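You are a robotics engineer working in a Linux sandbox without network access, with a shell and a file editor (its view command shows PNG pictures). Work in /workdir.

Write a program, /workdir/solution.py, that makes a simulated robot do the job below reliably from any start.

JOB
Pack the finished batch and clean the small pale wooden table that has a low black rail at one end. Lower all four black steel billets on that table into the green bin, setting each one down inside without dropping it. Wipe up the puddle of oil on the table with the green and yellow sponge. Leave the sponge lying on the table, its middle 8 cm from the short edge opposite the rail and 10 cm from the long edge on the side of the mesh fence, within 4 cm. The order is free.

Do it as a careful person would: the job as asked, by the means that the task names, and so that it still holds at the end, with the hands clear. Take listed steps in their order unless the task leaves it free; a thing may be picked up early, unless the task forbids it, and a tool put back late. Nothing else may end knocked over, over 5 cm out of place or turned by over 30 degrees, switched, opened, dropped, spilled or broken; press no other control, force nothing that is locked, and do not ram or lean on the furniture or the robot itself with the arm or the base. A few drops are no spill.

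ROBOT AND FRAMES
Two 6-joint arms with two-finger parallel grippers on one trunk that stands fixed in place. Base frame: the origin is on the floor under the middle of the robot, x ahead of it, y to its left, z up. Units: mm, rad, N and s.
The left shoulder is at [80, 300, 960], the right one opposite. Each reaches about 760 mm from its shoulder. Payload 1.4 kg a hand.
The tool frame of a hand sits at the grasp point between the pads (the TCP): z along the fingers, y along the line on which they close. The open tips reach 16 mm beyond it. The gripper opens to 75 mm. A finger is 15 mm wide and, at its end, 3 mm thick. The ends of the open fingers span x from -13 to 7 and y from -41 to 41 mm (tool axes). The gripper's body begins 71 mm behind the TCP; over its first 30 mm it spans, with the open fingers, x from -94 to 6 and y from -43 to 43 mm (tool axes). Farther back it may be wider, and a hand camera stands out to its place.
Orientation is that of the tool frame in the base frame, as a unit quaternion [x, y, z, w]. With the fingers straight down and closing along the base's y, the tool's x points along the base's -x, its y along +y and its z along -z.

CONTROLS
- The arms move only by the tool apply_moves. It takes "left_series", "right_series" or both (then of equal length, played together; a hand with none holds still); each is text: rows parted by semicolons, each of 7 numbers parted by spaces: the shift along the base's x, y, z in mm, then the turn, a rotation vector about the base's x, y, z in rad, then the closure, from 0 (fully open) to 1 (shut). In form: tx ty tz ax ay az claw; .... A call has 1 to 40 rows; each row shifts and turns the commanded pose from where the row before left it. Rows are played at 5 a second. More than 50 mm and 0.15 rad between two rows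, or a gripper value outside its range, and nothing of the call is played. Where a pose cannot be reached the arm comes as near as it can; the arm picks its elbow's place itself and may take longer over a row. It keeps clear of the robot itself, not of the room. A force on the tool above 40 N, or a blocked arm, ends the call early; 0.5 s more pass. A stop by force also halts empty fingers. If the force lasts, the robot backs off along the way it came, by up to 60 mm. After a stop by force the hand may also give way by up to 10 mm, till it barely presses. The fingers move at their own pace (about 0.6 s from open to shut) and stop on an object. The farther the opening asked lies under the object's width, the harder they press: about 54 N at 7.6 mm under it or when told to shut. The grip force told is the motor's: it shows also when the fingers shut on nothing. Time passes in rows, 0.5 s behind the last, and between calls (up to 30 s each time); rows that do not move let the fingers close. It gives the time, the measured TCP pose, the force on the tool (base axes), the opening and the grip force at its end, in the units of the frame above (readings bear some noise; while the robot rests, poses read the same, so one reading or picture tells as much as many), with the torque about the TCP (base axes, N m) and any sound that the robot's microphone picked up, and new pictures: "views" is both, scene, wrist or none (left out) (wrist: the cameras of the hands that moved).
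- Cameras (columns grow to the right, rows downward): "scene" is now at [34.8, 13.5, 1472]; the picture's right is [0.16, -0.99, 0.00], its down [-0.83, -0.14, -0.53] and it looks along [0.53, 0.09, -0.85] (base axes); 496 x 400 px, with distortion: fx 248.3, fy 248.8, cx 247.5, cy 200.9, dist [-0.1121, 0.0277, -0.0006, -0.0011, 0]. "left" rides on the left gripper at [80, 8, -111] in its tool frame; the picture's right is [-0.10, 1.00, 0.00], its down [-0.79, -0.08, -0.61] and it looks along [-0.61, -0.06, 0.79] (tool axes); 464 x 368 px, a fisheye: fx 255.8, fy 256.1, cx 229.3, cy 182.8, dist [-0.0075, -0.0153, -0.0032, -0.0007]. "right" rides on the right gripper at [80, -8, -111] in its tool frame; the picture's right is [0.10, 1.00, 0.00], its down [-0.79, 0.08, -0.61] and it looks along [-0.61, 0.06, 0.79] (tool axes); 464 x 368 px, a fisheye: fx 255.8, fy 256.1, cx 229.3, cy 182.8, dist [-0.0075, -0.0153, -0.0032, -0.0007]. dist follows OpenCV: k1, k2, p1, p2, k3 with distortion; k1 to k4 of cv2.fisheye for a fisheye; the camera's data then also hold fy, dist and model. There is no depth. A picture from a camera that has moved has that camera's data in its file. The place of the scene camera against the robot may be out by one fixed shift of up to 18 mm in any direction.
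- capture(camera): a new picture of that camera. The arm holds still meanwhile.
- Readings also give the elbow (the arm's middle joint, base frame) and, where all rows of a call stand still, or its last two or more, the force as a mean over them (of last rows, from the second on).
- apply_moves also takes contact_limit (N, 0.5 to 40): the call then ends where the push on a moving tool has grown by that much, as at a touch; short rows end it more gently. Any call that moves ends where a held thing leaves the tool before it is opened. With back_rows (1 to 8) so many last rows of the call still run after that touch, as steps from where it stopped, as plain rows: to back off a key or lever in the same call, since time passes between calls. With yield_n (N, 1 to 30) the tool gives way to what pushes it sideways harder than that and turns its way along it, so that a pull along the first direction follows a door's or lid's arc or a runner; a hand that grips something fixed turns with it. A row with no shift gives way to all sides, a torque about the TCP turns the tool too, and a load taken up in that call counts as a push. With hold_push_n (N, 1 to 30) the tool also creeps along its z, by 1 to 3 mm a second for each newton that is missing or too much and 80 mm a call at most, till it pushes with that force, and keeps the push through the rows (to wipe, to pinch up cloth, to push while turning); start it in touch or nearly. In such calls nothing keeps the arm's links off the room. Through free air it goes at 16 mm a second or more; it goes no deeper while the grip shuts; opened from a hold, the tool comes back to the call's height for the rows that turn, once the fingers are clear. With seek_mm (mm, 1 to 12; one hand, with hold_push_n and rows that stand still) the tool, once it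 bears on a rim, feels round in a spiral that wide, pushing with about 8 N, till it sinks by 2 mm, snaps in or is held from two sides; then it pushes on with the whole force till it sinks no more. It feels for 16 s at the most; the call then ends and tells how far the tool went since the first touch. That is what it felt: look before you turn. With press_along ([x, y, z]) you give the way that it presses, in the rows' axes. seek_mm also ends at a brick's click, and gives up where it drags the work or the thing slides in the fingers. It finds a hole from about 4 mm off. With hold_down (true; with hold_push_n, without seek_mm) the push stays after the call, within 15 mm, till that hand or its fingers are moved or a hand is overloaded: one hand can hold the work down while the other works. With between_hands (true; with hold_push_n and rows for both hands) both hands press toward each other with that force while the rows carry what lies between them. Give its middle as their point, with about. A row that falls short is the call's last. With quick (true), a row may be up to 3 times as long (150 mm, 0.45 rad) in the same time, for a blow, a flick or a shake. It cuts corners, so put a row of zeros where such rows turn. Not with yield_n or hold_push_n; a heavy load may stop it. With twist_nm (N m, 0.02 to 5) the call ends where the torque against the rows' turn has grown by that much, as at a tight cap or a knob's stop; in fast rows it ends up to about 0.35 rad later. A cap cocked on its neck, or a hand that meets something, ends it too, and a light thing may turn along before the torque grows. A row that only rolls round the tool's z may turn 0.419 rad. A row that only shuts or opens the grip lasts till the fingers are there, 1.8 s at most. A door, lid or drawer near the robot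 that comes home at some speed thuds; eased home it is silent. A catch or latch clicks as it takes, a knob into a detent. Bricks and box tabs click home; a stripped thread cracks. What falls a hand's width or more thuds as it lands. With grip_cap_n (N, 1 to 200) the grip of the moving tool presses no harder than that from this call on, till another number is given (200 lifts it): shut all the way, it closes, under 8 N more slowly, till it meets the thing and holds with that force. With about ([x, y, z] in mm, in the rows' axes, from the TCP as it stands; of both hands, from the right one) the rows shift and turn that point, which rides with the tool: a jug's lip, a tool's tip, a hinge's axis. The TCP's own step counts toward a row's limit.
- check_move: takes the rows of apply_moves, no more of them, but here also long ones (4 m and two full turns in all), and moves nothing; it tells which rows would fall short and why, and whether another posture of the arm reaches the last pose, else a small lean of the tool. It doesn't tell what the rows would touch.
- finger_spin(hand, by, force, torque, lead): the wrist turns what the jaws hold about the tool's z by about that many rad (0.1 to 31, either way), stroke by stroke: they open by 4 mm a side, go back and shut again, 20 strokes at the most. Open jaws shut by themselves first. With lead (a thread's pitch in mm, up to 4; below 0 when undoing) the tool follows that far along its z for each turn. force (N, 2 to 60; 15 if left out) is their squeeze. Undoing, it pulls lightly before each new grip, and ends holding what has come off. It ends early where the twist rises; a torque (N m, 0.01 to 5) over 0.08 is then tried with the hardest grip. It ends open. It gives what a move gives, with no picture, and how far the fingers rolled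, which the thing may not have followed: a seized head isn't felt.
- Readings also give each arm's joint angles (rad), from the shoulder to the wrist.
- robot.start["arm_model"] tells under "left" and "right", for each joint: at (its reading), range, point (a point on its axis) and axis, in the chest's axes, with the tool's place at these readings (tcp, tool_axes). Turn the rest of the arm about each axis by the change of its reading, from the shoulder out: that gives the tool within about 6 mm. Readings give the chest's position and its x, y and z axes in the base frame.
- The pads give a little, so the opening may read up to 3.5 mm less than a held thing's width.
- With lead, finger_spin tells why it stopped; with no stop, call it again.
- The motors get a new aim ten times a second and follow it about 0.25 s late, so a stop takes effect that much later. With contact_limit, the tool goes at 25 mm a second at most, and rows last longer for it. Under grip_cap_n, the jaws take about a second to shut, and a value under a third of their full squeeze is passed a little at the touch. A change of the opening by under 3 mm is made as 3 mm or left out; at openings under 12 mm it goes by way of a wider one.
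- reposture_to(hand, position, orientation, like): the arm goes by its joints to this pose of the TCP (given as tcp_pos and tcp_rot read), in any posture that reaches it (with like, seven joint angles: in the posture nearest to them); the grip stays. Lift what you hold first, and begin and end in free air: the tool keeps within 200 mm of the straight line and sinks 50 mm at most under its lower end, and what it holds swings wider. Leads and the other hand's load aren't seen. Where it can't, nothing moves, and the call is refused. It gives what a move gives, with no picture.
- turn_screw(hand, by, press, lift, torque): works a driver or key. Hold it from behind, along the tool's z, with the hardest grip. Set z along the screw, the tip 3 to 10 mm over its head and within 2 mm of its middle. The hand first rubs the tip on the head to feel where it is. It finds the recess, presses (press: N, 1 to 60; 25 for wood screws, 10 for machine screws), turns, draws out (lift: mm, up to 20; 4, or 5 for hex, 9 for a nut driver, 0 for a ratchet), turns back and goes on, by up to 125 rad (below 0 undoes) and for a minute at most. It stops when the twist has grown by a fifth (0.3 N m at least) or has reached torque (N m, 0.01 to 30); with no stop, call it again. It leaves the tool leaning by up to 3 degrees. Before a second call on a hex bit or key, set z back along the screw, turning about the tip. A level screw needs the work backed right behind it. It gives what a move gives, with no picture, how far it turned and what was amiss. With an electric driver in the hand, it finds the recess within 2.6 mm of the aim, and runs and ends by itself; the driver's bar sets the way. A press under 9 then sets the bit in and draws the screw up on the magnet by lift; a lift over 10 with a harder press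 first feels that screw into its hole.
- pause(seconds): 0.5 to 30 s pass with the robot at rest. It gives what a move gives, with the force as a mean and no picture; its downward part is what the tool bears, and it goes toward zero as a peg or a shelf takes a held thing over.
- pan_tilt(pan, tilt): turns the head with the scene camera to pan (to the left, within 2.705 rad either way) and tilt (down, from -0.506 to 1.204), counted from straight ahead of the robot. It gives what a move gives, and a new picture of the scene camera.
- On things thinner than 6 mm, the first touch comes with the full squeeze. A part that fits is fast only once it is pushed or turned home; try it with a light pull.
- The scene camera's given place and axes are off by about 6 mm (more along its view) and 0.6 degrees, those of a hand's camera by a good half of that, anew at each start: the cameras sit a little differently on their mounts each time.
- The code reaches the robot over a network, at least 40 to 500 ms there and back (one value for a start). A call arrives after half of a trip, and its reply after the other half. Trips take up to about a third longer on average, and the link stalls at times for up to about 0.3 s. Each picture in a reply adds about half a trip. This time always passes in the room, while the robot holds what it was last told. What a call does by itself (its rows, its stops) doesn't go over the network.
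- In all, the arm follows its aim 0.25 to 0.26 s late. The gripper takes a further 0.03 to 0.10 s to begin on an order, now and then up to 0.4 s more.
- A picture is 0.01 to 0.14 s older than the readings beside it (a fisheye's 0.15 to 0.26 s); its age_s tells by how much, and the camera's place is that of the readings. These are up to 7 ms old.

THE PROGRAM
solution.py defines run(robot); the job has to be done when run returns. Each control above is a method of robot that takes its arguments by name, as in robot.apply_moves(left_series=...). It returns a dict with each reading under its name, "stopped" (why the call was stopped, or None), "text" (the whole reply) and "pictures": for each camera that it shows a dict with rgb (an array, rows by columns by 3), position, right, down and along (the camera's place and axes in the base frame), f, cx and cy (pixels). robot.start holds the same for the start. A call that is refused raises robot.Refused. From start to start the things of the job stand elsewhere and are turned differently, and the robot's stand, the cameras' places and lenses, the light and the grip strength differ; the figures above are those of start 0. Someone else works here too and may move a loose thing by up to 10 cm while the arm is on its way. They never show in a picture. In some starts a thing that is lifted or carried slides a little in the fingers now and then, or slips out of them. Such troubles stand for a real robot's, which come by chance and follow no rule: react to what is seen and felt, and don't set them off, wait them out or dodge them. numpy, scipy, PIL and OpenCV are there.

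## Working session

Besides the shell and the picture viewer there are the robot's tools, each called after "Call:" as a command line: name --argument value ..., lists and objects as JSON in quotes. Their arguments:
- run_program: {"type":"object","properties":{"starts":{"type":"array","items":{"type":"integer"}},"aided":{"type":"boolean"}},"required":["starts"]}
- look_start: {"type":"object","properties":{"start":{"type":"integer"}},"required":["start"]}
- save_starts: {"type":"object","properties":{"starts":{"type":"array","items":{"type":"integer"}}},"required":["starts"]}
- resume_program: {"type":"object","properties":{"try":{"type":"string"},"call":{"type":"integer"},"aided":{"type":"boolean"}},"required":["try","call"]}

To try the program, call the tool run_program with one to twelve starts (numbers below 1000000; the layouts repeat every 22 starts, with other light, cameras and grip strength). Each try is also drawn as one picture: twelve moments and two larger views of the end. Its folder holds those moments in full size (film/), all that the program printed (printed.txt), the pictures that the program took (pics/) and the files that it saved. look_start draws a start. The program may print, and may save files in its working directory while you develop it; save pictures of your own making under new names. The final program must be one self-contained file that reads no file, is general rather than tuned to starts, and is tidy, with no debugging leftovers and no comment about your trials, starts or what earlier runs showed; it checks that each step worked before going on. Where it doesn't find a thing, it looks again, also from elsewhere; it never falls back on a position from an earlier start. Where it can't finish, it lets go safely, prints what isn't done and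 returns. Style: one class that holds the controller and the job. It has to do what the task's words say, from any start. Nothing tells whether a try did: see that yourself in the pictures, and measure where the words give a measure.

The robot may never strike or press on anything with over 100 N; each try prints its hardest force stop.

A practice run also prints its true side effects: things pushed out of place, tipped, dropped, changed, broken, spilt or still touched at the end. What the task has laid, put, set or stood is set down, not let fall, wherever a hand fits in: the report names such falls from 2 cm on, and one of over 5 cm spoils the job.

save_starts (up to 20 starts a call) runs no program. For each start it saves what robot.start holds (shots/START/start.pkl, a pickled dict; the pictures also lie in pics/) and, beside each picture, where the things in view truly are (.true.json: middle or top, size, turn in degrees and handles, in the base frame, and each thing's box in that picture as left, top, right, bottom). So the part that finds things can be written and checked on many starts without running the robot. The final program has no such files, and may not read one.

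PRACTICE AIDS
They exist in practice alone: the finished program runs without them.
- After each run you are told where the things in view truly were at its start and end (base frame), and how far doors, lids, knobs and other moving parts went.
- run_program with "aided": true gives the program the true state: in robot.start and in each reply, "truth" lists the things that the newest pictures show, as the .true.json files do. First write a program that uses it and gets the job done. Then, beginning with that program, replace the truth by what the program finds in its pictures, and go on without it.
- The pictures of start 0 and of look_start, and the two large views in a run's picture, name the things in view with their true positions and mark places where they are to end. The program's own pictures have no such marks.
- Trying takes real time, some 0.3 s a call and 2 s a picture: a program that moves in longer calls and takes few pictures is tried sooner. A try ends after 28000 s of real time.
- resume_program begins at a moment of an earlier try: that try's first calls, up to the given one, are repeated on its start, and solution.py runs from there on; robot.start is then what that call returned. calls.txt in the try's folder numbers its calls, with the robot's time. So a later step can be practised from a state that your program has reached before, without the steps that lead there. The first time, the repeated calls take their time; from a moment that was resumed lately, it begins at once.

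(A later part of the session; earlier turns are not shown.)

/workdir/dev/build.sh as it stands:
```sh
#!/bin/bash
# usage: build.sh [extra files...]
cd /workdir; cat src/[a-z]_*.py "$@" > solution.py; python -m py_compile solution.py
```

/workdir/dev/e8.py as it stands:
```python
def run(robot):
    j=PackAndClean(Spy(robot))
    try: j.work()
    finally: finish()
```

```bash
cd /workdir && cat src/b_vision.py src/c_arm.py
```

```text
# ---------------------------------------------------------------- pictures

def camera_pose(picture):
    axes = np.array([picture["right"], picture["down"], picture["along"]], float).T
    return frame(picture["position"], Rotation.from_matrix(axes).as_matrix())


def to_pixels(lens, local):
    """Pixels of points given in the camera's frame."""
    x, y, z = np.moveaxis(local, -1, 0)
    k = lens["dist"]
    if lens["model"] == "fisheye":
        r = np.hypot(x, y) + 1e-9
        t = np.minimum(np.arctan2(r, z), 1.5)
        scale = t * np.polyval([k[3], k[2], k[1], k[0], 1], t * t) / r
        a, b = x * scale, y * scale
    else:
        x, y = x / np.maximum(z, 1e-6), y / np.maximum(z, 1e-6)
        r2 = x * x + y * y
        scale = np.polyval([k[4], k[1], k[0], 1], np.minimum(r2, 3.0))
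        a = x * scale + 2 * k[2] * x * y + k[3] * (r2 + 2 * x * x)
        b = y * scale + 2 * k[3] * x * y + k[2] * (r2 + 2 * y * y)
    return np.stack([lens["f"] * a + lens["cx"], lens["fy"] * b + lens["cy"]], -1)


def project(view, points):
    return to_pixels(view.lens, carry(inverse(view.pose), points))


def sample(image, pixels):
    """The image at these pixels (any leading shape); zero outside it."""
    shape = pixels.shape[:-1]
    spots = np.clip(pixels.reshape(-1, 2), -1e4, 1e4).astype(np.float32)
    spots = np.pad(spots, ((0, -len(spots) % 512 + 512), (0, 0))).reshape(-1, 512, 2)
    values = cv2.remap(image, spots, None, cv2.INTER_LINEAR)
    return values.reshape(-1, *image.shape[2:])[:int(np.prod(shape))].reshape(shape + image.shape[2:])


def make_view(picture, pose):
    """A picture with the camera's pose and a mask of the pixels that can be used."""
    rgb = picture["rgb"].astype(np.float32)
    rows, columns = np.indices(rgb.shape[:2])
    clear = np.ones(rgb.shape[:2], np.float32)
    if picture["model"] == "fisheye":
        clear[np.hypot(columns - picture["cx"], rows - picture["cy"]) > 0.98 * picture["f"]] = 0
    return Record(lens=picture, rgb=rgb, pose=pose, clear=clear)


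def ramp(values, low, high):
    return np.clip((values - low) / (high - low), 0, 1)


def table_white(view, things):
    """The colour of the bare table in this view; the whole picture stands in where little of it shows."""
    spots = np.stack(np.meshgrid(*(np.arange(10, size, 15) for size in TABLE), [0]), -1).reshape(-1, 3)
    origin, pixels = view.pose[:3, 3], project(view, spots)
    bare = (cast(things, origin, unit(spots - origin))[2] == PALE) & (sample(view.clear, pixels) > 0.99)
    probes = sample(view.rgb, pixels)[bare] if bare.sum() > 30 else view.rgb.reshape(-1, 3)
    paleness = probes.min(1)
    low, high = np.percentile(paleness, [60, 95])
    return np.median(probes[(paleness >= low) & (paleness <= high)], axis=0) + 1


def sort_colours(view, white):
    """Rates how well each pixel fits each of the colours."""
    red, green, blue = np.moveaxis(view.rgb / white, -1, 0)
    light = (red + green + blue) / 3
    view.tones = {PALE: light, DARK: -light, SHEEN: 2 * (red + blue),
                  GREEN: 3 * (green - red), YELLOW: 2 * (red - blue)}
    view.glow = cv2.GaussianBlur(light, (0, 0), 3)
    smooth = {key: cv2.GaussianBlur(tone, (0, 0), 0.7) for key, tone in view.tones.items()}
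    greenness = ramp(smooth[GREEN] / (smooth[PALE] + 0.1), 0.12, 0.42)
    yellowness = ramp(smooth[YELLOW] / (smooth[PALE] + 0.1), 0.35, 0.75) * (1 - greenness)
    grey = (1 - greenness) * (1 - yellowness)
    pale = ramp(smooth[PALE], 0.42, 0.62)
    view.maps = {PALE: grey * pale, DARK: grey * (1 - pale), GREEN: greenness, YELLOW: yellowness,
                 SHEEN: np.zeros_like(grey)}


def outlines(view, things):
    """Points of the things' outlines that should show as a change of colour in this view."""
    origin = view.pose[:3, 3]
    parts = [(number, part.colour, part.edges @ item.pose[:3, :3].T, item.pose[:3, 3])
             for number, item in enumerate(things) for part in item.solids]
    owner = np.concatenate([np.full(len(edges), number) for number, _, edges, _ in parts])
    inner = np.concatenate([np.full(len(edges), colour) for _, colour, edges, _ in parts])
    point = np.concatenate([edges[:, 0] + place for _, _, edges, place in parts])
    step, first, second = np.concatenate([edges[:, 1:] for _, _, edges, _ in parts]).transpose(1, 0, 2)
    sight = point - origin
    pixel = project(view, point)
    keep = ((sight * first).sum(1) * (sight * second).sum(1) < 0) & (sample(view.clear, pixel) > 0.99)
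    owner, inner, point, step, sight, pixel = (a[keep] for a in (owner, inner, point, step, sight, pixel))
    outward = unit(np.cross(step, sight))
    outward *= np.sign((outward * (first + second)[keep]).sum(1))[:, None]
    distance = np.linalg.norm(sight, axis=1)
    depth_in, owner_in, colour_in = cast(things, origin, unit(unit(sight) - 0.003 * outward))
    depth_out, _, outer = cast(things, origin, unit(unit(sight) + 0.008 * outward))
    keep = (owner_in == owner) & (colour_in == inner) & (outer != inner) & (depth_out > distance - 8)
    keep &= ~((inner == GREEN) & (outer == SHEEN)) & ~((inner == DARK) & (outer == NOTHING))
    along = project(view, point + step) - pixel
    normal = unit(along)[:, ::-1] * (1, -1)
    normal *= np.sign((normal * (project(view, point + outward) - pixel)).sum(1))[:, None]
    weight = np.minimum(np.linalg.norm(along, axis=1) / 4, 1)
    return Record(owner=owner[keep], inner=inner[keep], outer=outer[keep], point=point[keep],
                  pixel=pixel[keep], normal=normal[keep], weight=weight[keep])


def match(view, edge, window):
    """How far along its normal each outline point finds its change of colour (nan: nowhere)."""
    fine = window <= 6
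    pitch, width = (0.5, 3) if fine else (1.0, 3)
    offsets = np.arange(-window / pitch - width, window / pitch + width + 1) * pitch
    line = edge.pixel[:, None] + offsets[:, None] * edge.normal[:, None]
    aside = edge.normal[:, None, ::-1] * (1.2, -1.2)
    profile = np.zeros(line.shape[:2], np.float32)
    crease = (edge.inner == SHEEN) & (edge.outer == GREEN)
    inner, outer = (np.where((side == SHEEN) & ~crease, GREEN, side) for side in (edge.inner, edge.outer))
    for colour in (DARK, PALE, YELLOW, GREEN, SHEEN):
        sign = (inner == colour) * 1.0 - (outer == colour)
        rows = sign != 0
        image = (view.tones if fine else view.maps)[colour]
        profile[rows] = sign[rows, None] * np.mean(
            [sample(image, line[rows] + k * aside[rows]) for k in (-1, 0, 1)], axis=0)
    kernel = np.r_[np.ones(width), 0, -np.ones(width)][None] / width
    change = cv2.filter2D(profile, -1, kernel)
    if fine:
        change /= 0.2 + sample(view.glow, line)
    change *= cv2.erode(sample(view.clear, line), np.ones_like(kernel, np.uint8)) > 0.99
    change, offsets = change[:, width:-width], offsets[width:-width]
    best = (change * np.exp(-(offsets / (3 * window if fine else window)) ** 2)).argmax(1)
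    inside = (best > 0) & (best < len(offsets) - 1)
    best = np.clip(best, 1, len(offsets) - 2)
    before, peak, after = (change[np.arange(len(best)), best + k] for k in (-1, 0, 1))
    between = np.clip(0.5 * (after - before) / np.maximum(2 * peak - before - after, 1e-6), -1, 1)
    return np.where(inside & (peak > (0.14 if fine else 0.3)), offsets[best] + between * pitch, np.nan)


def align(view, things, camera_doubt, windows, start=None):
    """Fits copies of the camera and of the things to the outlines in the view.

    The unknowns are six for the camera and three for each thing; start is a first step in them.
    Each copy tells how much outline it should show, and which share of that was seen."""
    view, things = copy(view), [copy(item) for item in things]
    doubt = block_diag(camera_doubt, *(item.doubt for item in things))
    stiffness = normal_matrix = np.linalg.inv(doubt + 1e-10 * np.eye(len(doubt)))
    spans = [slice(6 + 3 * number, 9 + 3 * number) for number in range(len(things))]
    moved = np.zeros(len(doubt))

    def advance(step):
        moved[:] += step
        before, view.pose = view.pose, nudged(view.pose, step[:6])
        for item, span in zip(things, spans):
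            displace(item, step[span])
            if item.held:
                item.pose = view.pose @ inverse(before) @ item.pose

    if start is not None:
        advance(np.linalg.cholesky(doubt + 1e-12 * np.eye(len(doubt))) @ start)
    for window in windows:
        edge = outlines(view, things)
        miss = match(view, edge, window) if len(edge.point) else np.zeros(0)
        found = ~np.isnan(miss)
        for number, item in enumerate(things):
            weight = edge.weight * (edge.owner == number)
            item.shown = weight.sum()
            item.seen = weight[found & (abs(miss) < (3 if item.held else 1.5))].sum() / (item.shown + 1e-6)
        if not found.any():
            continue
        point, pixel, normal, owner, weight, miss = (
            column[found] for column in (edge.point, edge.pixel, edge.normal, edge.owner, edge.weight, miss))
        slope = np.stack([((project(view, point + 0.1 * axis) - pixel) * normal).sum(1) / 0.1
                          for axis in np.eye(3)], 1)
        jacobian = np.zeros((len(point), len(doubt)))
        jacobian[:, :6] = -np.c_[slope, np.cross(point - view.pose[:3, 3], slope)]
        for number, item in enumerate(things):
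            rows = (owner == number) & (window <= max(MEDIUM) or item.held)
            local = slope[rows] @ item.pose[:3, :3]
            twist = np.c_[local, np.cross(carry(inverse(item.pose), point[rows]), local)]
            jacobian[rows, spans[number]] = twist[:, item.free]
            if item.held:
                jacobian[rows, :6] = 0
        scale = max(0.6, window / 5)
        step = np.zeros(len(doubt))
        for softness in (3, 2, 1, 1, 1):
            trust = weight / (1 + ((miss - jacobian @ step) / (softness * scale)) ** 2) / (2 * scale) ** 2
            normal_matrix = stiffness + jacobian.T @ (trust[:, None] * jacobian)
            step = np.linalg.solve(normal_matrix, jacobian.T @ (trust * miss) - stiffness @ moved)
        advance(step)
    doubt = np.linalg.inv(normal_matrix)
    for item, span in zip(things, spans):
        item.doubt = doubt[span, span]
    matched = sum(item.shown * item.seen for item in things)
    return Record(view=view, things=things, camera_doubt=doubt[:6, :6],
                  seen=matched / (sum(item.shown for item in things) + 1e-6),
                  merit=matched - moved @ stiffness @ moved)


def best_alignment(view, things, camera_doubt):
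    """Aligns with ever wider windows, and then from scattered starts, until the fit is good."""
    scatter = np.random.default_rng(0).normal(size=(10, 6 + 3 * len(things)))
    attempts = [(NARROW, None), (MEDIUM, None), (WIDE, None)] + [(MEDIUM, start) for start in scatter]
    fits = []
    for windows, start in attempts:
        fits.append(align(view, things, camera_doubt, windows, start))
        best = max(fits, key=lambda fit: fit.merit)
        if len(fits) > 1 and best.seen > 0.85:
            break
    return best


def cover(view, placed, margin):
    """A mask of the pixels that these (solids, pose) pairs hide, grown by a margin."""
    mask = np.zeros(view.clear.shape, np.uint8)
    for solids, pose in placed:
        for part in solids:
            pixels = project(view, carry(pose, np.r_[part.corners, part.edges[:, 0]]))
            cv2.fillConvexPoly(mask, cv2.convexHull(np.clip(pixels, -2000, 2000).round().astype(np.int32)), 1)
    return cv2.dilate(mask, cv2.getStructuringElement(cv2.MORPH_ELLIPSE, (2 * margin + 1,) * 2))


def from_above(view, image, xs, ys, height):
    """The image as it lies on a level plane, on a grid of xs by ys."""
    return sample(image, project(view, np.stack(np.broadcast_arrays(xs[:, None], ys, height), -1)))


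def best_place(layers, xs, ys, yaws):
    """Score and pose at which rectangles cover the most evidence.

    Each layer is (evidence on the grid of xs by ys, x span, y span, weight)."""
    pitch = xs[1] - xs[0]
    reach = int(max(np.hypot(max(map(abs, a)), max(map(abs, b))) for _, a, b, _ in layers) / pitch) + 1
    dx, dy = np.mgrid[-reach:reach + 1, -reach:reach + 1] * pitch
    scores = np.zeros((len(yaws), len(xs), len(ys)))
    for score, yaw in zip(scores, yaws):
        own = dx * np.cos(yaw) + dy * np.sin(yaw), dy * np.cos(yaw) - dx * np.sin(yaw)
        for evidence, *spans, weight in layers:
            kernel = np.prod([ramp(np.minimum(at - low, high - at), -pitch / 2, pitch / 2)
                              for at, (low, high) in zip(own, spans)], axis=0)
            score += weight * cv2.filter2D(evidence, -1, kernel / kernel.sum(), borderType=cv2.BORDER_CONSTANT)
    turn, row, column = np.unravel_index(scores.argmax(), scores.shape)
    return scores.max(), flat(xs[row], ys[column], yaws[turn])


def find_table(view):
    """The likeliest pose of the table in a view whose pose is in the base frame."""
    xs, ys = np.arange(0, 1200, 10.0), np.arange(-800, 800, 10.0)
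    bright = from_above(view, (1 - 2 * view.maps[DARK]) * view.clear, xs, ys, TABLE_HEIGHT)
    green = from_above(view, view.maps[GREEN], xs, ys, TABLE_HEIGHT)
    x, y = TABLE / 2
    layers = [(bright + green, (-x, x), (-y, y), 1), (bright, (-x - 40, -x), (-y, y), -0.25),
              (bright, (-x, x), (y, y + 40), -0.25), (bright, (-x, x), (-y - 40, -y), -0.25)]
    _, middle = best_place(layers, xs, ys, np.radians(np.arange(-80, 81, 4)))
    return middle @ frame((-x, -y, TABLE_HEIGHT))


def find_thing(view, kind, others):
    """Score (-1 to 1) and pose of the likeliest thing of this kind on the table, besides the others."""
    xs, ys = (np.arange(-60, size + 60, 4.0) for size in TABLE)
    on_table = np.outer(abs(xs - TABLE[0] / 2) < TABLE[0] / 2, abs(ys - TABLE[1] / 2) < TABLE[1] / 2)
    colour = view.maps[DARK] if kind == "billet" else view.maps[GREEN] + view.maps[YELLOW]
    evidence = ((2 * colour - 1) * view.clear).astype(np.float32)
    for item in others:
        if item.kind != "table":
            hidden = cover(view, [(item.solids, item.pose)], 1) > 0
            alike = (item.kind == "billet") == (kind == "billet")
            evidence[hidden] = 0 if alike else np.maximum(evidence[hidden], 0)
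    x, y, z = (114, 71, 66) if kind == "bin" else SIZES[kind] / (2, 2, 1) - 2
    foot, top = (from_above(view, evidence, xs, ys, height) for height in (2, z))
    foot = np.where(on_table, foot, np.float32(-0.5))
    layers = [(foot, (-x, x), (-y, y), 0.5), (top, (-x, x), (-y, y), 0.5)]
    return best_place(layers, xs, ys, np.radians(np.arange(-90, 90, 6)))


def discover(view, kind, others):
    """A thing of this kind that the view shows besides the others, or None."""
    score, pose = find_thing(view, kind, others)
    if score < 0.4:
        return None
    poses = [pose, pose @ flat(0, 0, np.pi)]
    if kind == "billet" and any(lies_in(pose, item) for item in others if item.kind == "bin"):
        poses = [frame((0, 0, BIN_FLOOR)) @ pose for pose in poses]
    found = max((align(view, others + [thing(kind, pose)], STEADY, MEDIUM).things[-1] for pose in poses),
                key=lambda item: item.shown * (item.seen - 0.5))
    return found if found.seen > 0.6 and found.shown > 10 else None


def in_doubt(item, share):
    """Whether the last picture should have shown a thing, and showed less than this share of its outline."""
    return item.shown > 12 and item.seen < share


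def lies_in(pose, container):
    return bool((abs(carry(inverse(container.pose), pose[:3, 3])[:2]) < BIN_INSIDE).all())


def find_oil(view, things):
    """Two masks over SPOTS: where the table's top is yellower than its wood, and where it shows at all."""
    hidden = cover(view, [(item.solids[item.kind == "table":], item.pose) for item in things], 3)
    pixels = project(view, SPOTS)
    shown = sample(view.clear * (1 - hidden), pixels) > 0.99
    red, green, blue = np.moveaxis(sample(cv2.GaussianBlur(view.rgb, (0, 0), 0.7), pixels), -1, 0) + 5
    tint = np.log((red + green) / (2 * blue))
    if shown.mean() < 0.1:
        return np.zeros_like(shown), np.zeros_like(shown)
    oily = shown & (tint > np.median(tint[shown]) + 0.11)
    return cv2.morphologyEx(oily.astype(np.uint8), cv2.MORPH_OPEN, np.ones((3, 3), np.uint8)) > 0, shown


# ---------------------------------------------------------------- arms

def make_arm(name, start):
    """An arm's joints, its camera's mount and what is known of their errors."""
    model = start["arm_model"][name]
    chest = frame(start["chest position"], np.transpose(start["chest axes"]))
    joints = np.flatnonzero(np.any(model["axis"], axis=1))
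    zero, limits, points, axes = (np.array(model[key], float)[joints] for key in ("at", "range", "point", "axis"))
    limits += (0.08, -0.08)
    limits[ELBOW, 0] = 0.55
    tool_axes = Rotation.from_matrix(np.transpose(model["tool_axes"])).as_matrix()
    tcp = frame(start[name + "_tcp_pos"], Rotation.from_quat(start[name + "_tcp_rot"]).as_matrix())
    return Record(name=name, side=1 if name == "left" else -1, joints=joints, zero=zero, limits=limits, points=carry(chest, points),
                  axes=unit(axes) @ chest[:3, :3].T, tool=chest @ frame(model["tcp"], tool_axes),
                  mount=inverse(tcp) @ camera_pose(start["pictures"][name]), mount_doubt=25 * np.eye(3),
                  bias=np.zeros(9), doubt=BIAS_DOUBT.copy(), last_look=zero, white=None, lag=np.zeros(6),
                  opening=FULL_OPENING, bearing=0.0, load=None, grip=None)


def forward(arm, angles):
    """The tool's poses in the base frame, and their Jacobians, for rows of joint angles."""
    poses = np.tile(np.eye(4), (len(angles), 1, 1))
    axes, points = [], []
    for axis, point, change in zip(arm.axes, arm.points, (angles - arm.zero).T):
        axes.append(poses[:, :3, :3] @ axis)
        points.append(poses[:, :3, :3] @ point + poses[:, :3, 3])
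        poses[:, :3, :3] = poses[:, :3, :3] @ Rotation.from_rotvec(change[:, None] * axis).as_matrix()
        poses[:, :3, 3] = points[-1] - poses[:, :3, :3] @ point
    poses = poses @ arm.tool
    shifts = np.cross(axes, poses[:, :3, 3] - np.array(points))
    return poses, np.concatenate([shifts, axes], -1).transpose(1, 2, 0)


def backward(arm, goals):
    """Joint angles that come nearest to these poses in the base frame, and what is missing (mm)."""
    lever = np.array([1, 1, 1, 150, 150, 150.0])
    angles = np.tile(EASY_POSTURE, (len(goals), 1))
    for _ in range(30):
        poses, jacobians = forward(arm, angles)
        turns = Rotation.from_matrix(goals[:, :3, :3] @ poses[:, :3, :3].transpose(0, 2, 1)).as_rotvec()
        miss = np.c_[goals[:, :3, 3] - poses[:, :3, 3], turns] * lever
        jacobians = jacobians * lever[:, None]
        for _ in range(2):
            across = jacobians.transpose(0, 2, 1)
            step = np.linalg.solve(across @ jacobians + 30 * np.eye(6), across @ miss[..., None])[..., 0]
            stuck = np.where(step < 0, angles <= arm.limits[:, 0], angles >= arm.limits[:, 1])
            jacobians = jacobians * ~stuck[:, None]
        step *= 0.4 / np.maximum(abs(step).max(1, keepdims=True), 0.4)
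        angles = np.clip(angles + step, *arm.limits.T)
    return angles, np.linalg.norm(miss, axis=1)


def surface(solids, every):
    """Points spread over the edges of these solids."""
    return np.concatenate([np.r_[part.corners, part.edges[::every, 0]] for part in solids])


def hand_points(opening):
    return np.r_[surface(HAND, 1), surface(finger_solids(opening), 2)]


def clearances(poses, points, things):
    """How far these points, carried by each of the poses, keep from each solid of the things."""
    points = np.c_[points, np.ones(len(points))].T.astype(np.float32)
    rooms = [np.full(len(poses), 100.0)]
    for item in things:
        local = (inverse(item.pose) @ np.array(poses)).astype(np.float32) @ points
        rooms += [(part.faces.astype(np.float32) @ local).max(1).min(1)
                  for part in item.solids if part.colour not in (PALE, SHEEN)]
    return np.array(rooms)


def tightest(rooms):
    """A smooth minimum down the rows, so that the best choice keeps evenly clear of everything."""
    return -1.5 * np.log(np.exp(-np.clip(rooms, -100, 100) / 1.5).sum(0))


def grips_on(kind):
    """The poses in the tool's frame in which a thing may be held by its middle: each pitch, from either end."""
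    tools = [flat(0, 0, yaw) @ frame(GRIP_POINT[kind], (0, np.pi - pitch, 0))
             for yaw in (0, np.pi) for pitch in PITCHES]
    return np.array([frame(PAD_MIDDLE) @ inverse(tool) for tool in tools])


def tipped(pose, lean, tilt):
    """A billet's pose on level ground, rocked about its length and its width till it stands on an edge."""
    middle = frame((0, 0, SIZES["billet"][2] / 2))
    rocked = pose @ middle @ frame(turn=(lean, 0, 0)) @ frame(turn=(0, tilt, 0)) @ inverse(middle)
    return raised(rocked, pose[2, 3] - carry(rocked, SHAPES["billet"][0].corners)[:, 2].min())


def block_points(kind):
    """Points round and along the lower half of a thing."""
    x, y, z = SIZES[kind] / 2
    return surface([box((-x, x), span, (0, z), DARK) for span in ((-y, 0), (0, y))], 1)


def viewpoint(x, y):
    return frame((x, y, TRAVEL_HEIGHT + 20), (0, np.pi - 0.1, 0))


def over_table(poses, margin):
    return (abs(np.asarray(poses)[..., :2, 3] - TABLE / 2) < TABLE / 2 - margin).all(-1)


def line(start, goal, shares):
    return [nudged(start, gap(start, goal) * share) for share in shares]


def round_over(oil, yaw, slide):
    """The sponge's poses at the four corners of a round that wipes across these points, widthwise.

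    slide (-1 to 1, lengthwise and widthwise) shifts the round as far as it still covers them."""
    own = carry(flat(0, 0, -yaw), oil)[:, :2]
    middle, half = (own.max(0) + own.min(0)) / 2, np.ptp(own, axis=0) / 2
    needed = half - WIPED
    reach = np.maximum(needed + 8, (2, 25))
    middle += np.multiply(slide, reach - needed)
    return [flat(0, 0, yaw) @ flat(*(middle + reach * signs), 0)
            for signs in ((-1, -1), (-1, 1), (1, 1), (1, -1))]
```

```bash
cd /workdir && dev/build.sh dev/hooks.py dev/e8.py && cp -r src dev/bak/src_021 && ls runs | tail -5 && cat dev/oil.py dev/scan.py dev/show.py
```

```text
019_start20
019_start22
019_start23
019_start43
020_start43
import sys,pickle,cv2,numpy as np
rows=[]
for run in sys.argv[1:]:
    L=pickle.load(open(f'runs/{run}/log.pkl','rb'))
    sc=[(i,r['pictures']['scene']) for i,(n,k,r) in enumerate(L) if r.get('pictures') and 'scene' in r['pictures'] and n!='start'][:4]
    ims=[cv2.putText(cv2.resize(p['rgb'][130:250,230:350,::-1],None,fx=3,fy=3,interpolation=cv2.INTER_CUBIC),str(i),(5,15),0,.5,(0,255,255)) for i,p in sc]
    rows.append(np.hstack(ims+[ims[0]*0]*(4-len(ims))))
cv2.imwrite('dev/m0.png',np.vstack(rows))
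import sys,re,numpy as np,glob
for run in sys.argv[1:]:
    out=[];big=[];n=None;ev=[]
    for l in open(f'/workdir/runs/{run}/notes.txt'):
        m=re.match(r'\s*(\d+) look (.) \[(.*?)\] \[(.*?)\] d \[(.*?)\] \[(.*?)\]',l)
        if m:
            n=m[1]+m[2]; d=np.array(m[5].split(),float)
            if np.linalg.norm(d)>8 and int(m[1])>22: big.append('%s:%d'%(n,np.linalg.norm(d)))
        m=re.search(r'true-model \[(.*?)\] tilt (\S+)',l)
        if m:
            d=np.array(m[1].split(),float)
            if np.linalg.norm(d)>5.5: out.append('%s%s:%s'%(n,'s' if m[2]=='None' else '',d))
    print(run,'LOAD',' '.join(out),'| JUMPS',' '.join(big))
import sys,glob; sys.path.insert(0,'/workdir/dev')
from mont import mont
run=sys.argv[1]; ns=[int(x) for x in sys.argv[4:]]
f=[f'/workdir/runs/{run}/v%03d.jpg'%n for n in ns]
mont(f,'/workdir/dev/m0.png',int(sys.argv[2]),float(sys.argv[3]),labels=ns)
```

Call:
run_program --starts '[43,22,6,24,25,26]' --aided true

```text
start 43: the program ran to its end; ended at 337 s after 179 calls; force stops 0; side effects: none; picture: runs/021_start43/film.png
truly, at the start (base frame, mm): ground steel billet middle [369.0, -167.0, 736.0], turned 90.0 degrees; pass bin middle [580.0, 30.0, 782.0], turned 90.0 degrees; ground steel billet middle [371.0, -91.0, 736.0], turned 90.0 degrees; ground steel billet middle [366.0, -14.0, 736.0], turned 90.0 degrees; ground steel billet middle [356.0, 93.0, 736.0], turned 90.0 degrees; sponge middle [510.0, -160.0, 736.0]; billet table top [505.0, -62.0, 720.0], turned 90.0 degrees; short T-handle hex key middle [681.0, -508.0, 902.0], turned 125.0 degrees; spare clamp jaw middle [631.0, -522.0, 1141.0], turned 88.0 degrees; crumpled white rag middle [658.0, -575.0, 1040.0],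 its own corners [[695.0, -623.0, 1012.0], [704.0, -561.0, 1016.0], [634.0, -548.0, 1012.0], [623.0, -591.0, 1018.0]], 43% lying open; bent T-handle hex key middle [737.0, -510.0, 872.0], turned 110.0 degrees
truly, at the end (base frame, mm): ground steel billet middle [640.0, -2.0, 740.0], turned 88.0 degrees; pass bin middle [580.0, 30.0, 782.0], turned 90.0 degrees; ground steel billet middle [634.0, 63.0, 740.0], turned 90.0 degrees; ground steel billet middle [530.0, 60.0, 740.0], turned 90.0 degrees; ground steel billet middle [527.0, -2.0, 740.0], turned 90.0 degrees; sponge middle [371.0, -132.0, 736.0]; billet table top [505.0, -62.0, 720.0], turned 90.0 degrees; short T-handle hex key middle [681.0, -508.0, 902.0], turned 125.0 degrees; crumpled white rag middle [658.0, -575.0, 1040.0], its own corners [[695.0, -623.0, 1012.0], [704.0, -561.0, 1016.0], [634.0, -548.0, 1012.0], [623.0, -591.0, 1018.0]], 43% lying open; spare clamp jaw middle [631.0, -522.0, 1141.0], turned 88.0 degrees; bent T-handle hex key middle [737.0, -510.0, 872.0], turned 110.0 degrees; spare clamp jaw middle [661.0, -565.0, 1156.0], turned 98.0 degrees

start 22: the program ran to its end; ended at 434 s after 230 calls; force stops 0; side effects: none; picture: runs/021_start22/film.png
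truly, at the start (base frame, mm): ground steel billet middle [319.0, -117.0, 736.0], turned 90.0 degrees; pass bin middle [530.0, 80.0, 782.0], turned 90.0 degrees; ground steel billet middle [321.0, -41.0, 736.0], turned 90.0 degrees; ground steel billet middle [316.0, 36.0, 736.0], turned 90.0 degrees; ground steel billet middle [306.0, 143.0, 736.0], turned 90.0 degrees; sponge middle [460.0, -110.0, 736.0]; billet table top [455.0, -12.0, 720.0], turned 90.0 degrees; short T-handle hex key middle [631.0, -458.0, 902.0], turned 125.0 degrees; bent T-handle hex key middle [687.0, -460.0, 872.0], turned 110.0 degrees; crumpled white rag middle [608.0, -525.0, 1040.0], its own corners [[645.0, -573.0, 1012.0], [654.0, -511.0, 1016.0], [584.0, -498.0, 1012.0], [573.0, -541.0, 1018.0]], 43% lying open; spare clamp jaw middle [581.0, -472.0, 1141.0], turned 88.0 degrees; long T-handle hex key middle [759.0, -453.0, 827.0], turned 102.0 degrees; spare clamp jaw middle [611.0, -515.0, 1156.0], turned 98.0 degrees; spare clamp jaw middle [592.0, -560.0, 1152.0], turned 125.0 degrees
truly, at the end (base frame, mm): ground steel billet middle [586.0, 47.0, 740.0], turned 88.0 degrees; pass bin middle [530.0, 80.0, 782.0], turned 90.0 degrees; ground steel billet middle [586.0, 114.0, 740.0], turned 90.0 degrees; ground steel billet middle [474.0, 112.0, 740.0], turned 90.0 degrees; ground steel billet middle [476.0, 48.0, 740.0], turned 90.0 degrees; sponge middle [326.0, -83.0, 736.0]; billet table top [455.0, -12.0, 720.0], turned 90.0 degrees; short T-handle hex key middle [631.0, -458.0, 902.0], turned 125.0 degrees; crumpled white rag middle [608.0, -525.0, 1040.0], its own corners [[645.0, -573.0, 1012.0], [654.0, -511.0, 1016.0], [584.0, -498.0, 1012.0], [573.0, -541.0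, 1018.0]], 43% lying open; spare clamp jaw middle [581.0, -472.0, 1141.0], turned 88.0 degrees; bent T-handle hex key middle [687.0, -460.0, 872.0], turned 110.0 degrees; spare clamp jaw middle [611.0, -515.0, 1156.0], turned 98.0 degrees; spare clamp jaw middle [592.0, -560.0, 1152.0], turned 125.0 degrees

start 6: the program ran to its end; ended at 430 s after 182 calls; force stops 0; side effects: none; picture: runs/021_start6/film.png
truly, at the start (base frame, mm): ground steel billet middle [319.0, -117.0, 736.0], turned 90.0 degrees; pass bin middle [530.0, 80.0, 782.0], turned 90.0 degrees; ground steel billet middle [321.0, -41.0, 736.0], turned 90.0 degrees; ground steel billet middle [316.0, 36.0, 736.0], turned 90.0 degrees; ground steel billet middle [306.0, 143.0, 736.0], turned 90.0 degrees; sponge middle [460.0, -110.0, 736.0]; billet table top [455.0, -12.0, 720.0], turned 90.0 degrees; short T-handle hex key middle [631.0, -458.0, 902.0], turned 125.0 degrees; bent T-handle hex key middle [687.0, -460.0, 872.0], turned 110.0 degrees; crumpled white rag middle [608.0, -525.0, 1040.0], its own corners [[645.0, -573.0, 1012.0], [654.0, -511.0, 1016.0], [584.0, -498.0, 1012.0], [573.0, -541.0, 1018.0]], 43% lying open; spare clamp jaw middle [581.0, -472.0, 1141.0], turned 88.0 degrees; long T-handle hex key middle [759.0, -453.0, 827.0], turned 102.0 degrees; spare clamp jaw middle [611.0, -515.0, 1156.0], turned 98.0 degrees; spare clamp jaw middle [592.0, -560.0, 1152.0], turned 125.0 degrees
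truly, at the end (base frame, mm): ground steel billet middle [581.0, 114.0, 740.0], turned 90.0 degrees; pass bin middle [530.0, 80.0, 782.0], turned 90.0 degrees; ground steel billet middle [583.0, 52.0, 740.0], turned 89.0 degrees; ground steel billet middle [316.0, 36.0, 736.0], turned 90.0 degrees; ground steel billet middle [324.0, 81.0, 736.0], turned 92.0 degrees; sponge middle [325.0, -81.0, 736.0]; billet table top [455.0, -12.0, 720.0], turned 90.0 degrees; short T-handle hex key middle [631.0, -458.0, 902.0], turned 125.0 degrees; spare clamp jaw middle [581.0, -472.0, 1141.0], turned 88.0 degrees; crumpled white rag middle [608.0, -525.0, 1040.0], its own corners [[645.0, -573.0, 1012.0], [654.0, -511.0, 1016.0], [584.0, -498.0, 1012.0], [573.0, -541.0, 1018.0]], 43% lying open; spare clamp jaw middle [611.0, -515.0, 1156.0], turned 98.0 degrees; bent T-handle hex key middle [687.0, -460.0, 872.0], turned 110.0 degrees; spare clamp jaw middle [592.0, -560.0, 1152.0], turned 125.0 degrees
Setback: the billet is no longer where it was.
Setback: no billet can be brought to a free place in the bin.
Setback: no billet can be brought to a free place in the bin.
Setback: no billet can be brought to a free place in the bin.
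Setback: no billet can be brought to a free place in the bin.
Setback: no billet can be brought to a free place in the bin.
Not done: 2 of the billets still lie outside the bin.

start 24: the program ran to its end; ended at 395 s after 215 calls; force stops 0; side effects: none; picture: runs/021_start24/film.png
truly, at the start (base frame, mm): ground steel billet middle [319.0, -117.0, 736.0], turned 90.0 degrees; pass bin middle [530.0, 80.0, 782.0], turned 90.0 degrees; ground steel billet middle [321.0, -41.0, 736.0], turned 90.0 degrees; ground steel billet middle [316.0, 36.0, 736.0], turned 90.0 degrees; ground steel billet middle [306.0, 143.0, 736.0], turned 90.0 degrees; sponge middle [460.0, -110.0, 736.0]; billet table top [455.0, -12.0, 720.0], turned 90.0 degrees; short T-handle hex key middle [631.0, -458.0, 902.0], turned 125.0 degrees; bent T-handle hex key middle [687.0, -460.0, 872.0], turned 110.0 degrees; crumpled white rag middle [608.0, -525.0, 1040.0], its own corners [[645.0, -573.0, 1012.0], [654.0, -511.0, 1016.0], [584.0, -498.0, 1012.0], [573.0, -541.0, 1018.0]], 43% lying open; long T-handle hex key middle [759.0, -453.0, 827.0], turned 102.0 degrees
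truly, at the end (base frame, mm): ground steel billet middle [589.0, 46.0, 740.0], turned 92.0 degrees; pass bin middle [530.0, 80.0, 782.0], turned 90.0 degrees; ground steel billet middle [592.0, 113.0, 740.0], turned -90.0 degrees; ground steel billet middle [474.0, 113.0, 740.0], turned 89.0 degrees; ground steel billet middle [478.0, 48.0, 740.0], turned 90.0 degrees; sponge middle [324.0, -84.0, 736.0]; billet table top [455.0, -12.0, 720.0], turned 90.0 degrees; short T-handle hex key middle [631.0, -458.0, 902.0], turned 125.0 degrees; crumpled white rag middle [608.0, -525.0, 1040.0], its own corners [[645.0, -573.0, 1012.0], [654.0, -511.0, 1016.0], [584.0, -498.0, 1012.0], [573.0, -541.0, 1018.0]], 43% lying open; spare clamp jaw middle [581.0, -472.0, 1141.0], turned 88.0 degrees; bent T-handle hex key middle [687.0, -460.0, 872.0], turned 110.0 degrees; spare clamp jaw middle [611.0, -515.0, 1156.0], turned 98.0 degrees; spare clamp jaw middle [592.0, -560.0, 1152.0], turned 125.0 degrees

start 25: the program ran to its end; ended at 411 s after 230 calls; force stops 0; side effects: none; picture: runs/021_start25/film.png
truly, at the start (base frame, mm): ground steel billet middle [319.0, -117.0, 736.0], turned 90.0 degrees; pass bin middle [530.0, 80.0, 782.0], turned 90.0 degrees; ground steel billet middle [321.0, -41.0, 736.0], turned 90.0 degrees; ground steel billet middle [316.0, 36.0, 736.0], turned 90.0 degrees; ground steel billet middle [306.0, 143.0, 736.0], turned 90.0 degrees; sponge middle [460.0, -110.0, 736.0]; billet table top [455.0, -12.0, 720.0], turned 90.0 degrees; short T-handle hex key middle [631.0, -458.0, 902.0], turned 125.0 degrees; bent T-handle hex key middle [687.0, -460.0, 872.0], turned 110.0 degrees; crumpled white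 rag middle [608.0, -525.0, 1040.0], its own corners [[645.0, -573.0, 1012.0], [654.0, -511.0, 1016.0], [584.0, -498.0, 1012.0], [573.0, -541.0, 1018.0]], 43% lying open; spare clamp jaw middle [581.0, -472.0, 1141.0], turned 88.0 degrees; spare clamp jaw middle [611.0, -515.0, 1156.0], turned 98.0 degrees; long T-handle hex key middle [759.0, -453.0, 827.0], turned 102.0 degrees; spare clamp jaw middle [592.0, -560.0, 1152.0], turned 125.0 degrees
truly, at the end (base frame, mm): ground steel billet middle [582.0, 48.0, 740.0], turned 90.0 degrees; pass bin middle [530.0, 80.0, 782.0], turned 90.0 degrees; ground steel billet middle [579.0, 112.0, 740.0], turned 90.0 degrees; ground steel billet middle [476.0, 114.0, 740.0], turned 89.0 degrees; ground steel billet middle [475.0, 46.0, 740.0], turned 90.0 degrees; sponge middle [321.0, -82.0, 736.0]; billet table top [455.0, -12.0, 720.0], turned 90.0 degrees; short T-handle hex key middle [631.0, -458.0, 902.0], turned 125.0 degrees; crumpled white rag middle [608.0, -525.0, 1040.0], its own corners [[645.0, -573.0, 1012.0], [654.0, -511.0, 1016.0], [584.0, -498.0, 1012.0], [573.0, -541.0, 1018.0]], 43% lying open; spare clamp jaw middle [581.0, -472.0, 1141.0], turned 88.0 degrees; bent T-handle hex key middle [687.0, -460.0, 872.0], turned 110.0 degrees; spare clamp jaw middle [611.0, -515.0, 1156.0], turned 98.0 degrees; spare clamp jaw middle [592.0, -560.0, 1152.0], turned 125.0 degrees

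start 26: the program ran to its end; ended at 393 s after 214 calls; force stops 0; side effects: none; picture: runs/021_start26/film.png
truly, at the start (base frame, mm): ground steel billet middle [319.0, -117.0, 736.0], turned 90.0 degrees; pass bin middle [530.0, 80.0, 782.0], turned 90.0 degrees; ground steel billet middle [321.0, -41.0, 736.0], turned 90.0 degrees; ground steel billet middle [316.0, 36.0, 736.0], turned 90.0 degrees; ground steel billet middle [306.0, 143.0, 736.0], turned 90.0 degrees; sponge middle [460.0, -110.0, 736.0]; billet table top [455.0, -12.0, 720.0], turned 90.0 degrees; short T-handle hex key middle [631.0, -458.0, 902.0], turned 125.0 degrees; bent T-handle hex key middle [687.0, -460.0, 872.0], turned 110.0 degrees; crumpled white rag middle [608.0, -525.0, 1040.0], its own corners [[645.0, -573.0, 1012.0], [654.0, -511.0, 1016.0], [584.0, -498.0, 1012.0], [573.0, -541.0, 1018.0]], 43% lying open; long T-handle hex key middle [759.0, -453.0, 827.0], turned 102.0 degrees
truly, at the end (base frame, mm): ground steel billet middle [586.0, 112.0, 740.0], turned 91.0 degrees; pass bin middle [530.0, 80.0, 782.0], turned 90.0 degrees; ground steel billet middle [584.0, 45.0, 740.0], turned 90.0 degrees; ground steel billet middle [477.0, 112.0, 740.0], turned 90.0 degrees; ground steel billet middle [474.0, 47.0, 740.0], turned 90.0 degrees; sponge middle [323.0, -83.0, 736.0]; billet table top [455.0, -12.0, 720.0], turned 90.0 degrees; short T-handle hex key middle [631.0, -458.0, 902.0], turned 125.0 degrees; crumpled white rag middle [608.0, -525.0, 1040.0], its own corners [[645.0, -573.0, 1012.0], [654.0, -511.0, 1016.0], [584.0, -498.0, 1012.0], [573.0, -541.0, 1018.0]], 43% lying open; spare clamp jaw middle [581.0, -472.0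, 1141.0], turned 88.0 degrees; bent T-handle hex key middle [687.0, -460.0, 872.0], turned 110.0 degrees; spare clamp jaw middle [611.0, -515.0, 1156.0], turned 98.0 degrees; spare clamp jaw middle [592.0, -560.0, 1152.0], turned 125.0 degrees
```

```bash
cd /workdir && python dev/oil.py 021_start43 021_start22 021_start6 021_start24 021_start25 021_start26 && cp dev/m0.png dev/m1.png; grep -n -E "PLAN|!!|SURVEY|truth|model|>>" runs/021_start6/notes.txt | grep -v true-model | cut -c1-220 | head -70
```

```text
1:>> find_the_table
4:>> search
14:>> pack_billet
15:PLAN left [ 77.4 144.6] [16.   0.   0.2] stage (array([ 77.4, 144.6]), 45) 1.5s
16:>> pick
37:  truth let(75,68,16|0,0) bin(286,265,62|0,0) let(77,143,16|45,0) let(72,221,16|0,0) let(62,328,16|0,0) nge(216,75,16|None,None) 
38:  model bin(289,266,0|0) spo(216,75,0|89) bil(72,221,0|0) bil(76,68,0|0) bil(62,330,0|0) bil(77,144,0|45)
39:>> pack_billet
40:PLAN left [ 77.5 144.5] [32.   0.  45.2] stage None 0.6s
41:>> pick
51:>> stow
68:  truth let(75,68,16|0,0) bin(286,265,62|0,0) let(339,237,20|-1,0) let(72,221,16|0,0) let(62,328,16|0,0) nge(216,75,16|None,None) 
69:  model bin(288,265,0|0) spo(215,75,0|89) bil(71,221,0|0) bil(76,68,0|0) bil(62,330,0|0) bil(336,237,4|-2)
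70:>> pack_billet
71:PLAN left [76.2 68.2] [16.   0.  -0.2] stage (array([111.2,  68.2]), -1) 1.8s
72:>> pick
93:  truth let(112,67,16|-1,0) bin(286,265,62|0,0) let(339,237,20|-1,0) let(72,221,16|0,0) let(62,328,16|0,0) nge(216,75,16|None,None) 
94:  model bin(288,266,0|0) spo(215,75,0|89) bil(71,222,0|0) bil(62,330,0|0) bil(336,237,4|-2) bil(111,68,0|0)
95:>> pack_billet
96:PLAN left [111.7  68.7] [28.   0.  -0.7] stage None 0.6s
97:>> pick
108:>> stow
126:  truth let(337,299,20|0,0) bin(286,265,62|0,0) let(339,237,20|-1,0) let(72,221,16|0,0) let(62,328,16|0,0) nge(216,75,16|None,None) 
127:  model bin(286,265,0|0) spo(215,76,0|90) bil(71,222,0|0) bil(62,330,0|0) bil(340,238,4|-1) bil(339,299,4|0)
128:>> pack_billet
129:PLAN left [ 62.3 330.4] [ 8.   0.  -0.3] stage None 0.6s
130:>> pick
135:  !! pick raised: RuntimeError('the billet is no longer where it was')
136:  !! pack_billet raised: RuntimeError('the billet is no longer where it was')
137:>> recover
139:SURVEY 133 oil 492 tab74/99 bin89/88 spo26/99 bil18/89 bil17/99 bil14/99 bil14/94 
140:  truth let(337,299,20|0,0) bin(286,265,62|0,0) let(339,237,20|-1,0) let(72,221,16|0,0) let(80,266,16|2,0) nge(216,75,16|None,None) 
141:  model bin(287,264,0|0) spo(215,74,0|90) bil(71,221,0|0) bil(80,265,0|2) bil(340,238,4|-1) bil(339,299,4|0)
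142:>> pack_billet
143:  !! plan_billet raised: RuntimeError('no billet can be brought to a free place in the bin')
144:  !! pack_billet raised: RuntimeError('no billet can be brought to a free place in the bin')
145:>> recover
146:SURVEY 134 oil 495 tab74/99 bin89/87 spo26/99 bil18/86 bil17/99 bil14/99 bil14/97 
147:  truth let(337,299,20|0,0) bin(286,265,62|0,0) let(339,237,20|-1,0) let(72,221,16|0,0) let(80,266,16|2,0) nge(216,75,16|None,None) 
148:  model bin(288,264,0|0) spo(215,75,0|90) bil(72,221,0|0) bil(81,265,0|2) bil(340,238,4|-1) bil(339,299,4|0)
149:>> pack_billet
150:  !! plan_billet raised: RuntimeError('no billet can be brought to a free place in the bin')
151:  !! pack_billet raised: RuntimeError('no billet can be brought to a free place in the bin')
152:>> recover
153:SURVEY 135 oil 493 tab74/99 bin89/88 spo26/99 bil18/86 bil17/99 bil14/99 bil14/99 
154:  truth let(337,299,20|0,0) bin(286,265,62|0,0) let(339,237,20|-1,0) let(72,221,16|0,0) let(80,266,16|2,0) nge(216,75,16|None,None) 
155:  model bin(288,263,0|0) spo(215,75,0|90) bil(72,221,0|0) bil(81,265,0|2) bil(340,238,4|-1) bil(339,299,4|0)
156:>> pack_billet
157:  !! plan_billet raised: RuntimeError('no billet can be brought to a free place in the bin')
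158:  !! pack_billet raised: RuntimeError('no billet can be brought to a free place in the bin')
159:>> recover
160:SURVEY 136 oil 499 tab74/99 bin89/87 spo26/99 bil18/87 bil17/99 bil14/99 bil14/97 
161:  truth let(337,299,20|0,0) bin(286,265,62|0,0) let(339,237,20|-1,0) let(72,221,16|0,0) let(80,266,16|2,0) nge(216,75,16|None,None) 
162:  model bin(288,263,0|0) spo(215,75,0|90) bil(72,221,0|0) bil(81,265,0|2) bil(340,238,4|-1) bil(339,300,4|0)
163:>> pack_billet
164:  !! plan_billet raised: RuntimeError('no billet can be brought to a free place in the bin')
165:  !! pack_billet raised: RuntimeError('no billet can be brought to a free place in the bin')
166:>> recover
167:SURVEY 137 oil 495 tab74/99 bin90/87 spo26/99 bil18/87 bil17/99 bil14/99 bil14/94 
168:  truth let(337,299,20|0,0) bin(286,265,62|0,0) let(339,237,20|-1,0) let(72,221,16|0,0) let(80,266,16|2,0) nge(216,75,16|None,None) 
169:  model bin(288,263,0|0) spo(215,75,0|89) bil(72,220,0|0) bil(81,265,0|2) bil(341,237,4|-1) bil(339,300,4|0)
170:>> pack_billet
171:  !! plan_billet raised: RuntimeError('no billet can be brought to a free place in the bin')
172:  !! pack_billet raised: RuntimeError('no billet can be brought to a free place in the bin')
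173:>> recover
174:SURVEY 138 oil 494 tab74/99 bin89/87 spo26/99 bil18/87 bil17/99 bil14/99 bil14/96 
175:  truth let(337,299,20|0,0) bin(286,265,62|0,0) let(339,237,20|-1,0) let(72,221,16|0,0) let(80,266,16|2,0) nge(216,75,16|None,None) 
176:  model bin(288,263,0|0) spo(215,75,0|89) bil(72,220,0|0) bil(81,265,0|2) bil(341,237,4|-1) bil(340,300,4|0)
177:>> use_sponge
178:>> pick
```

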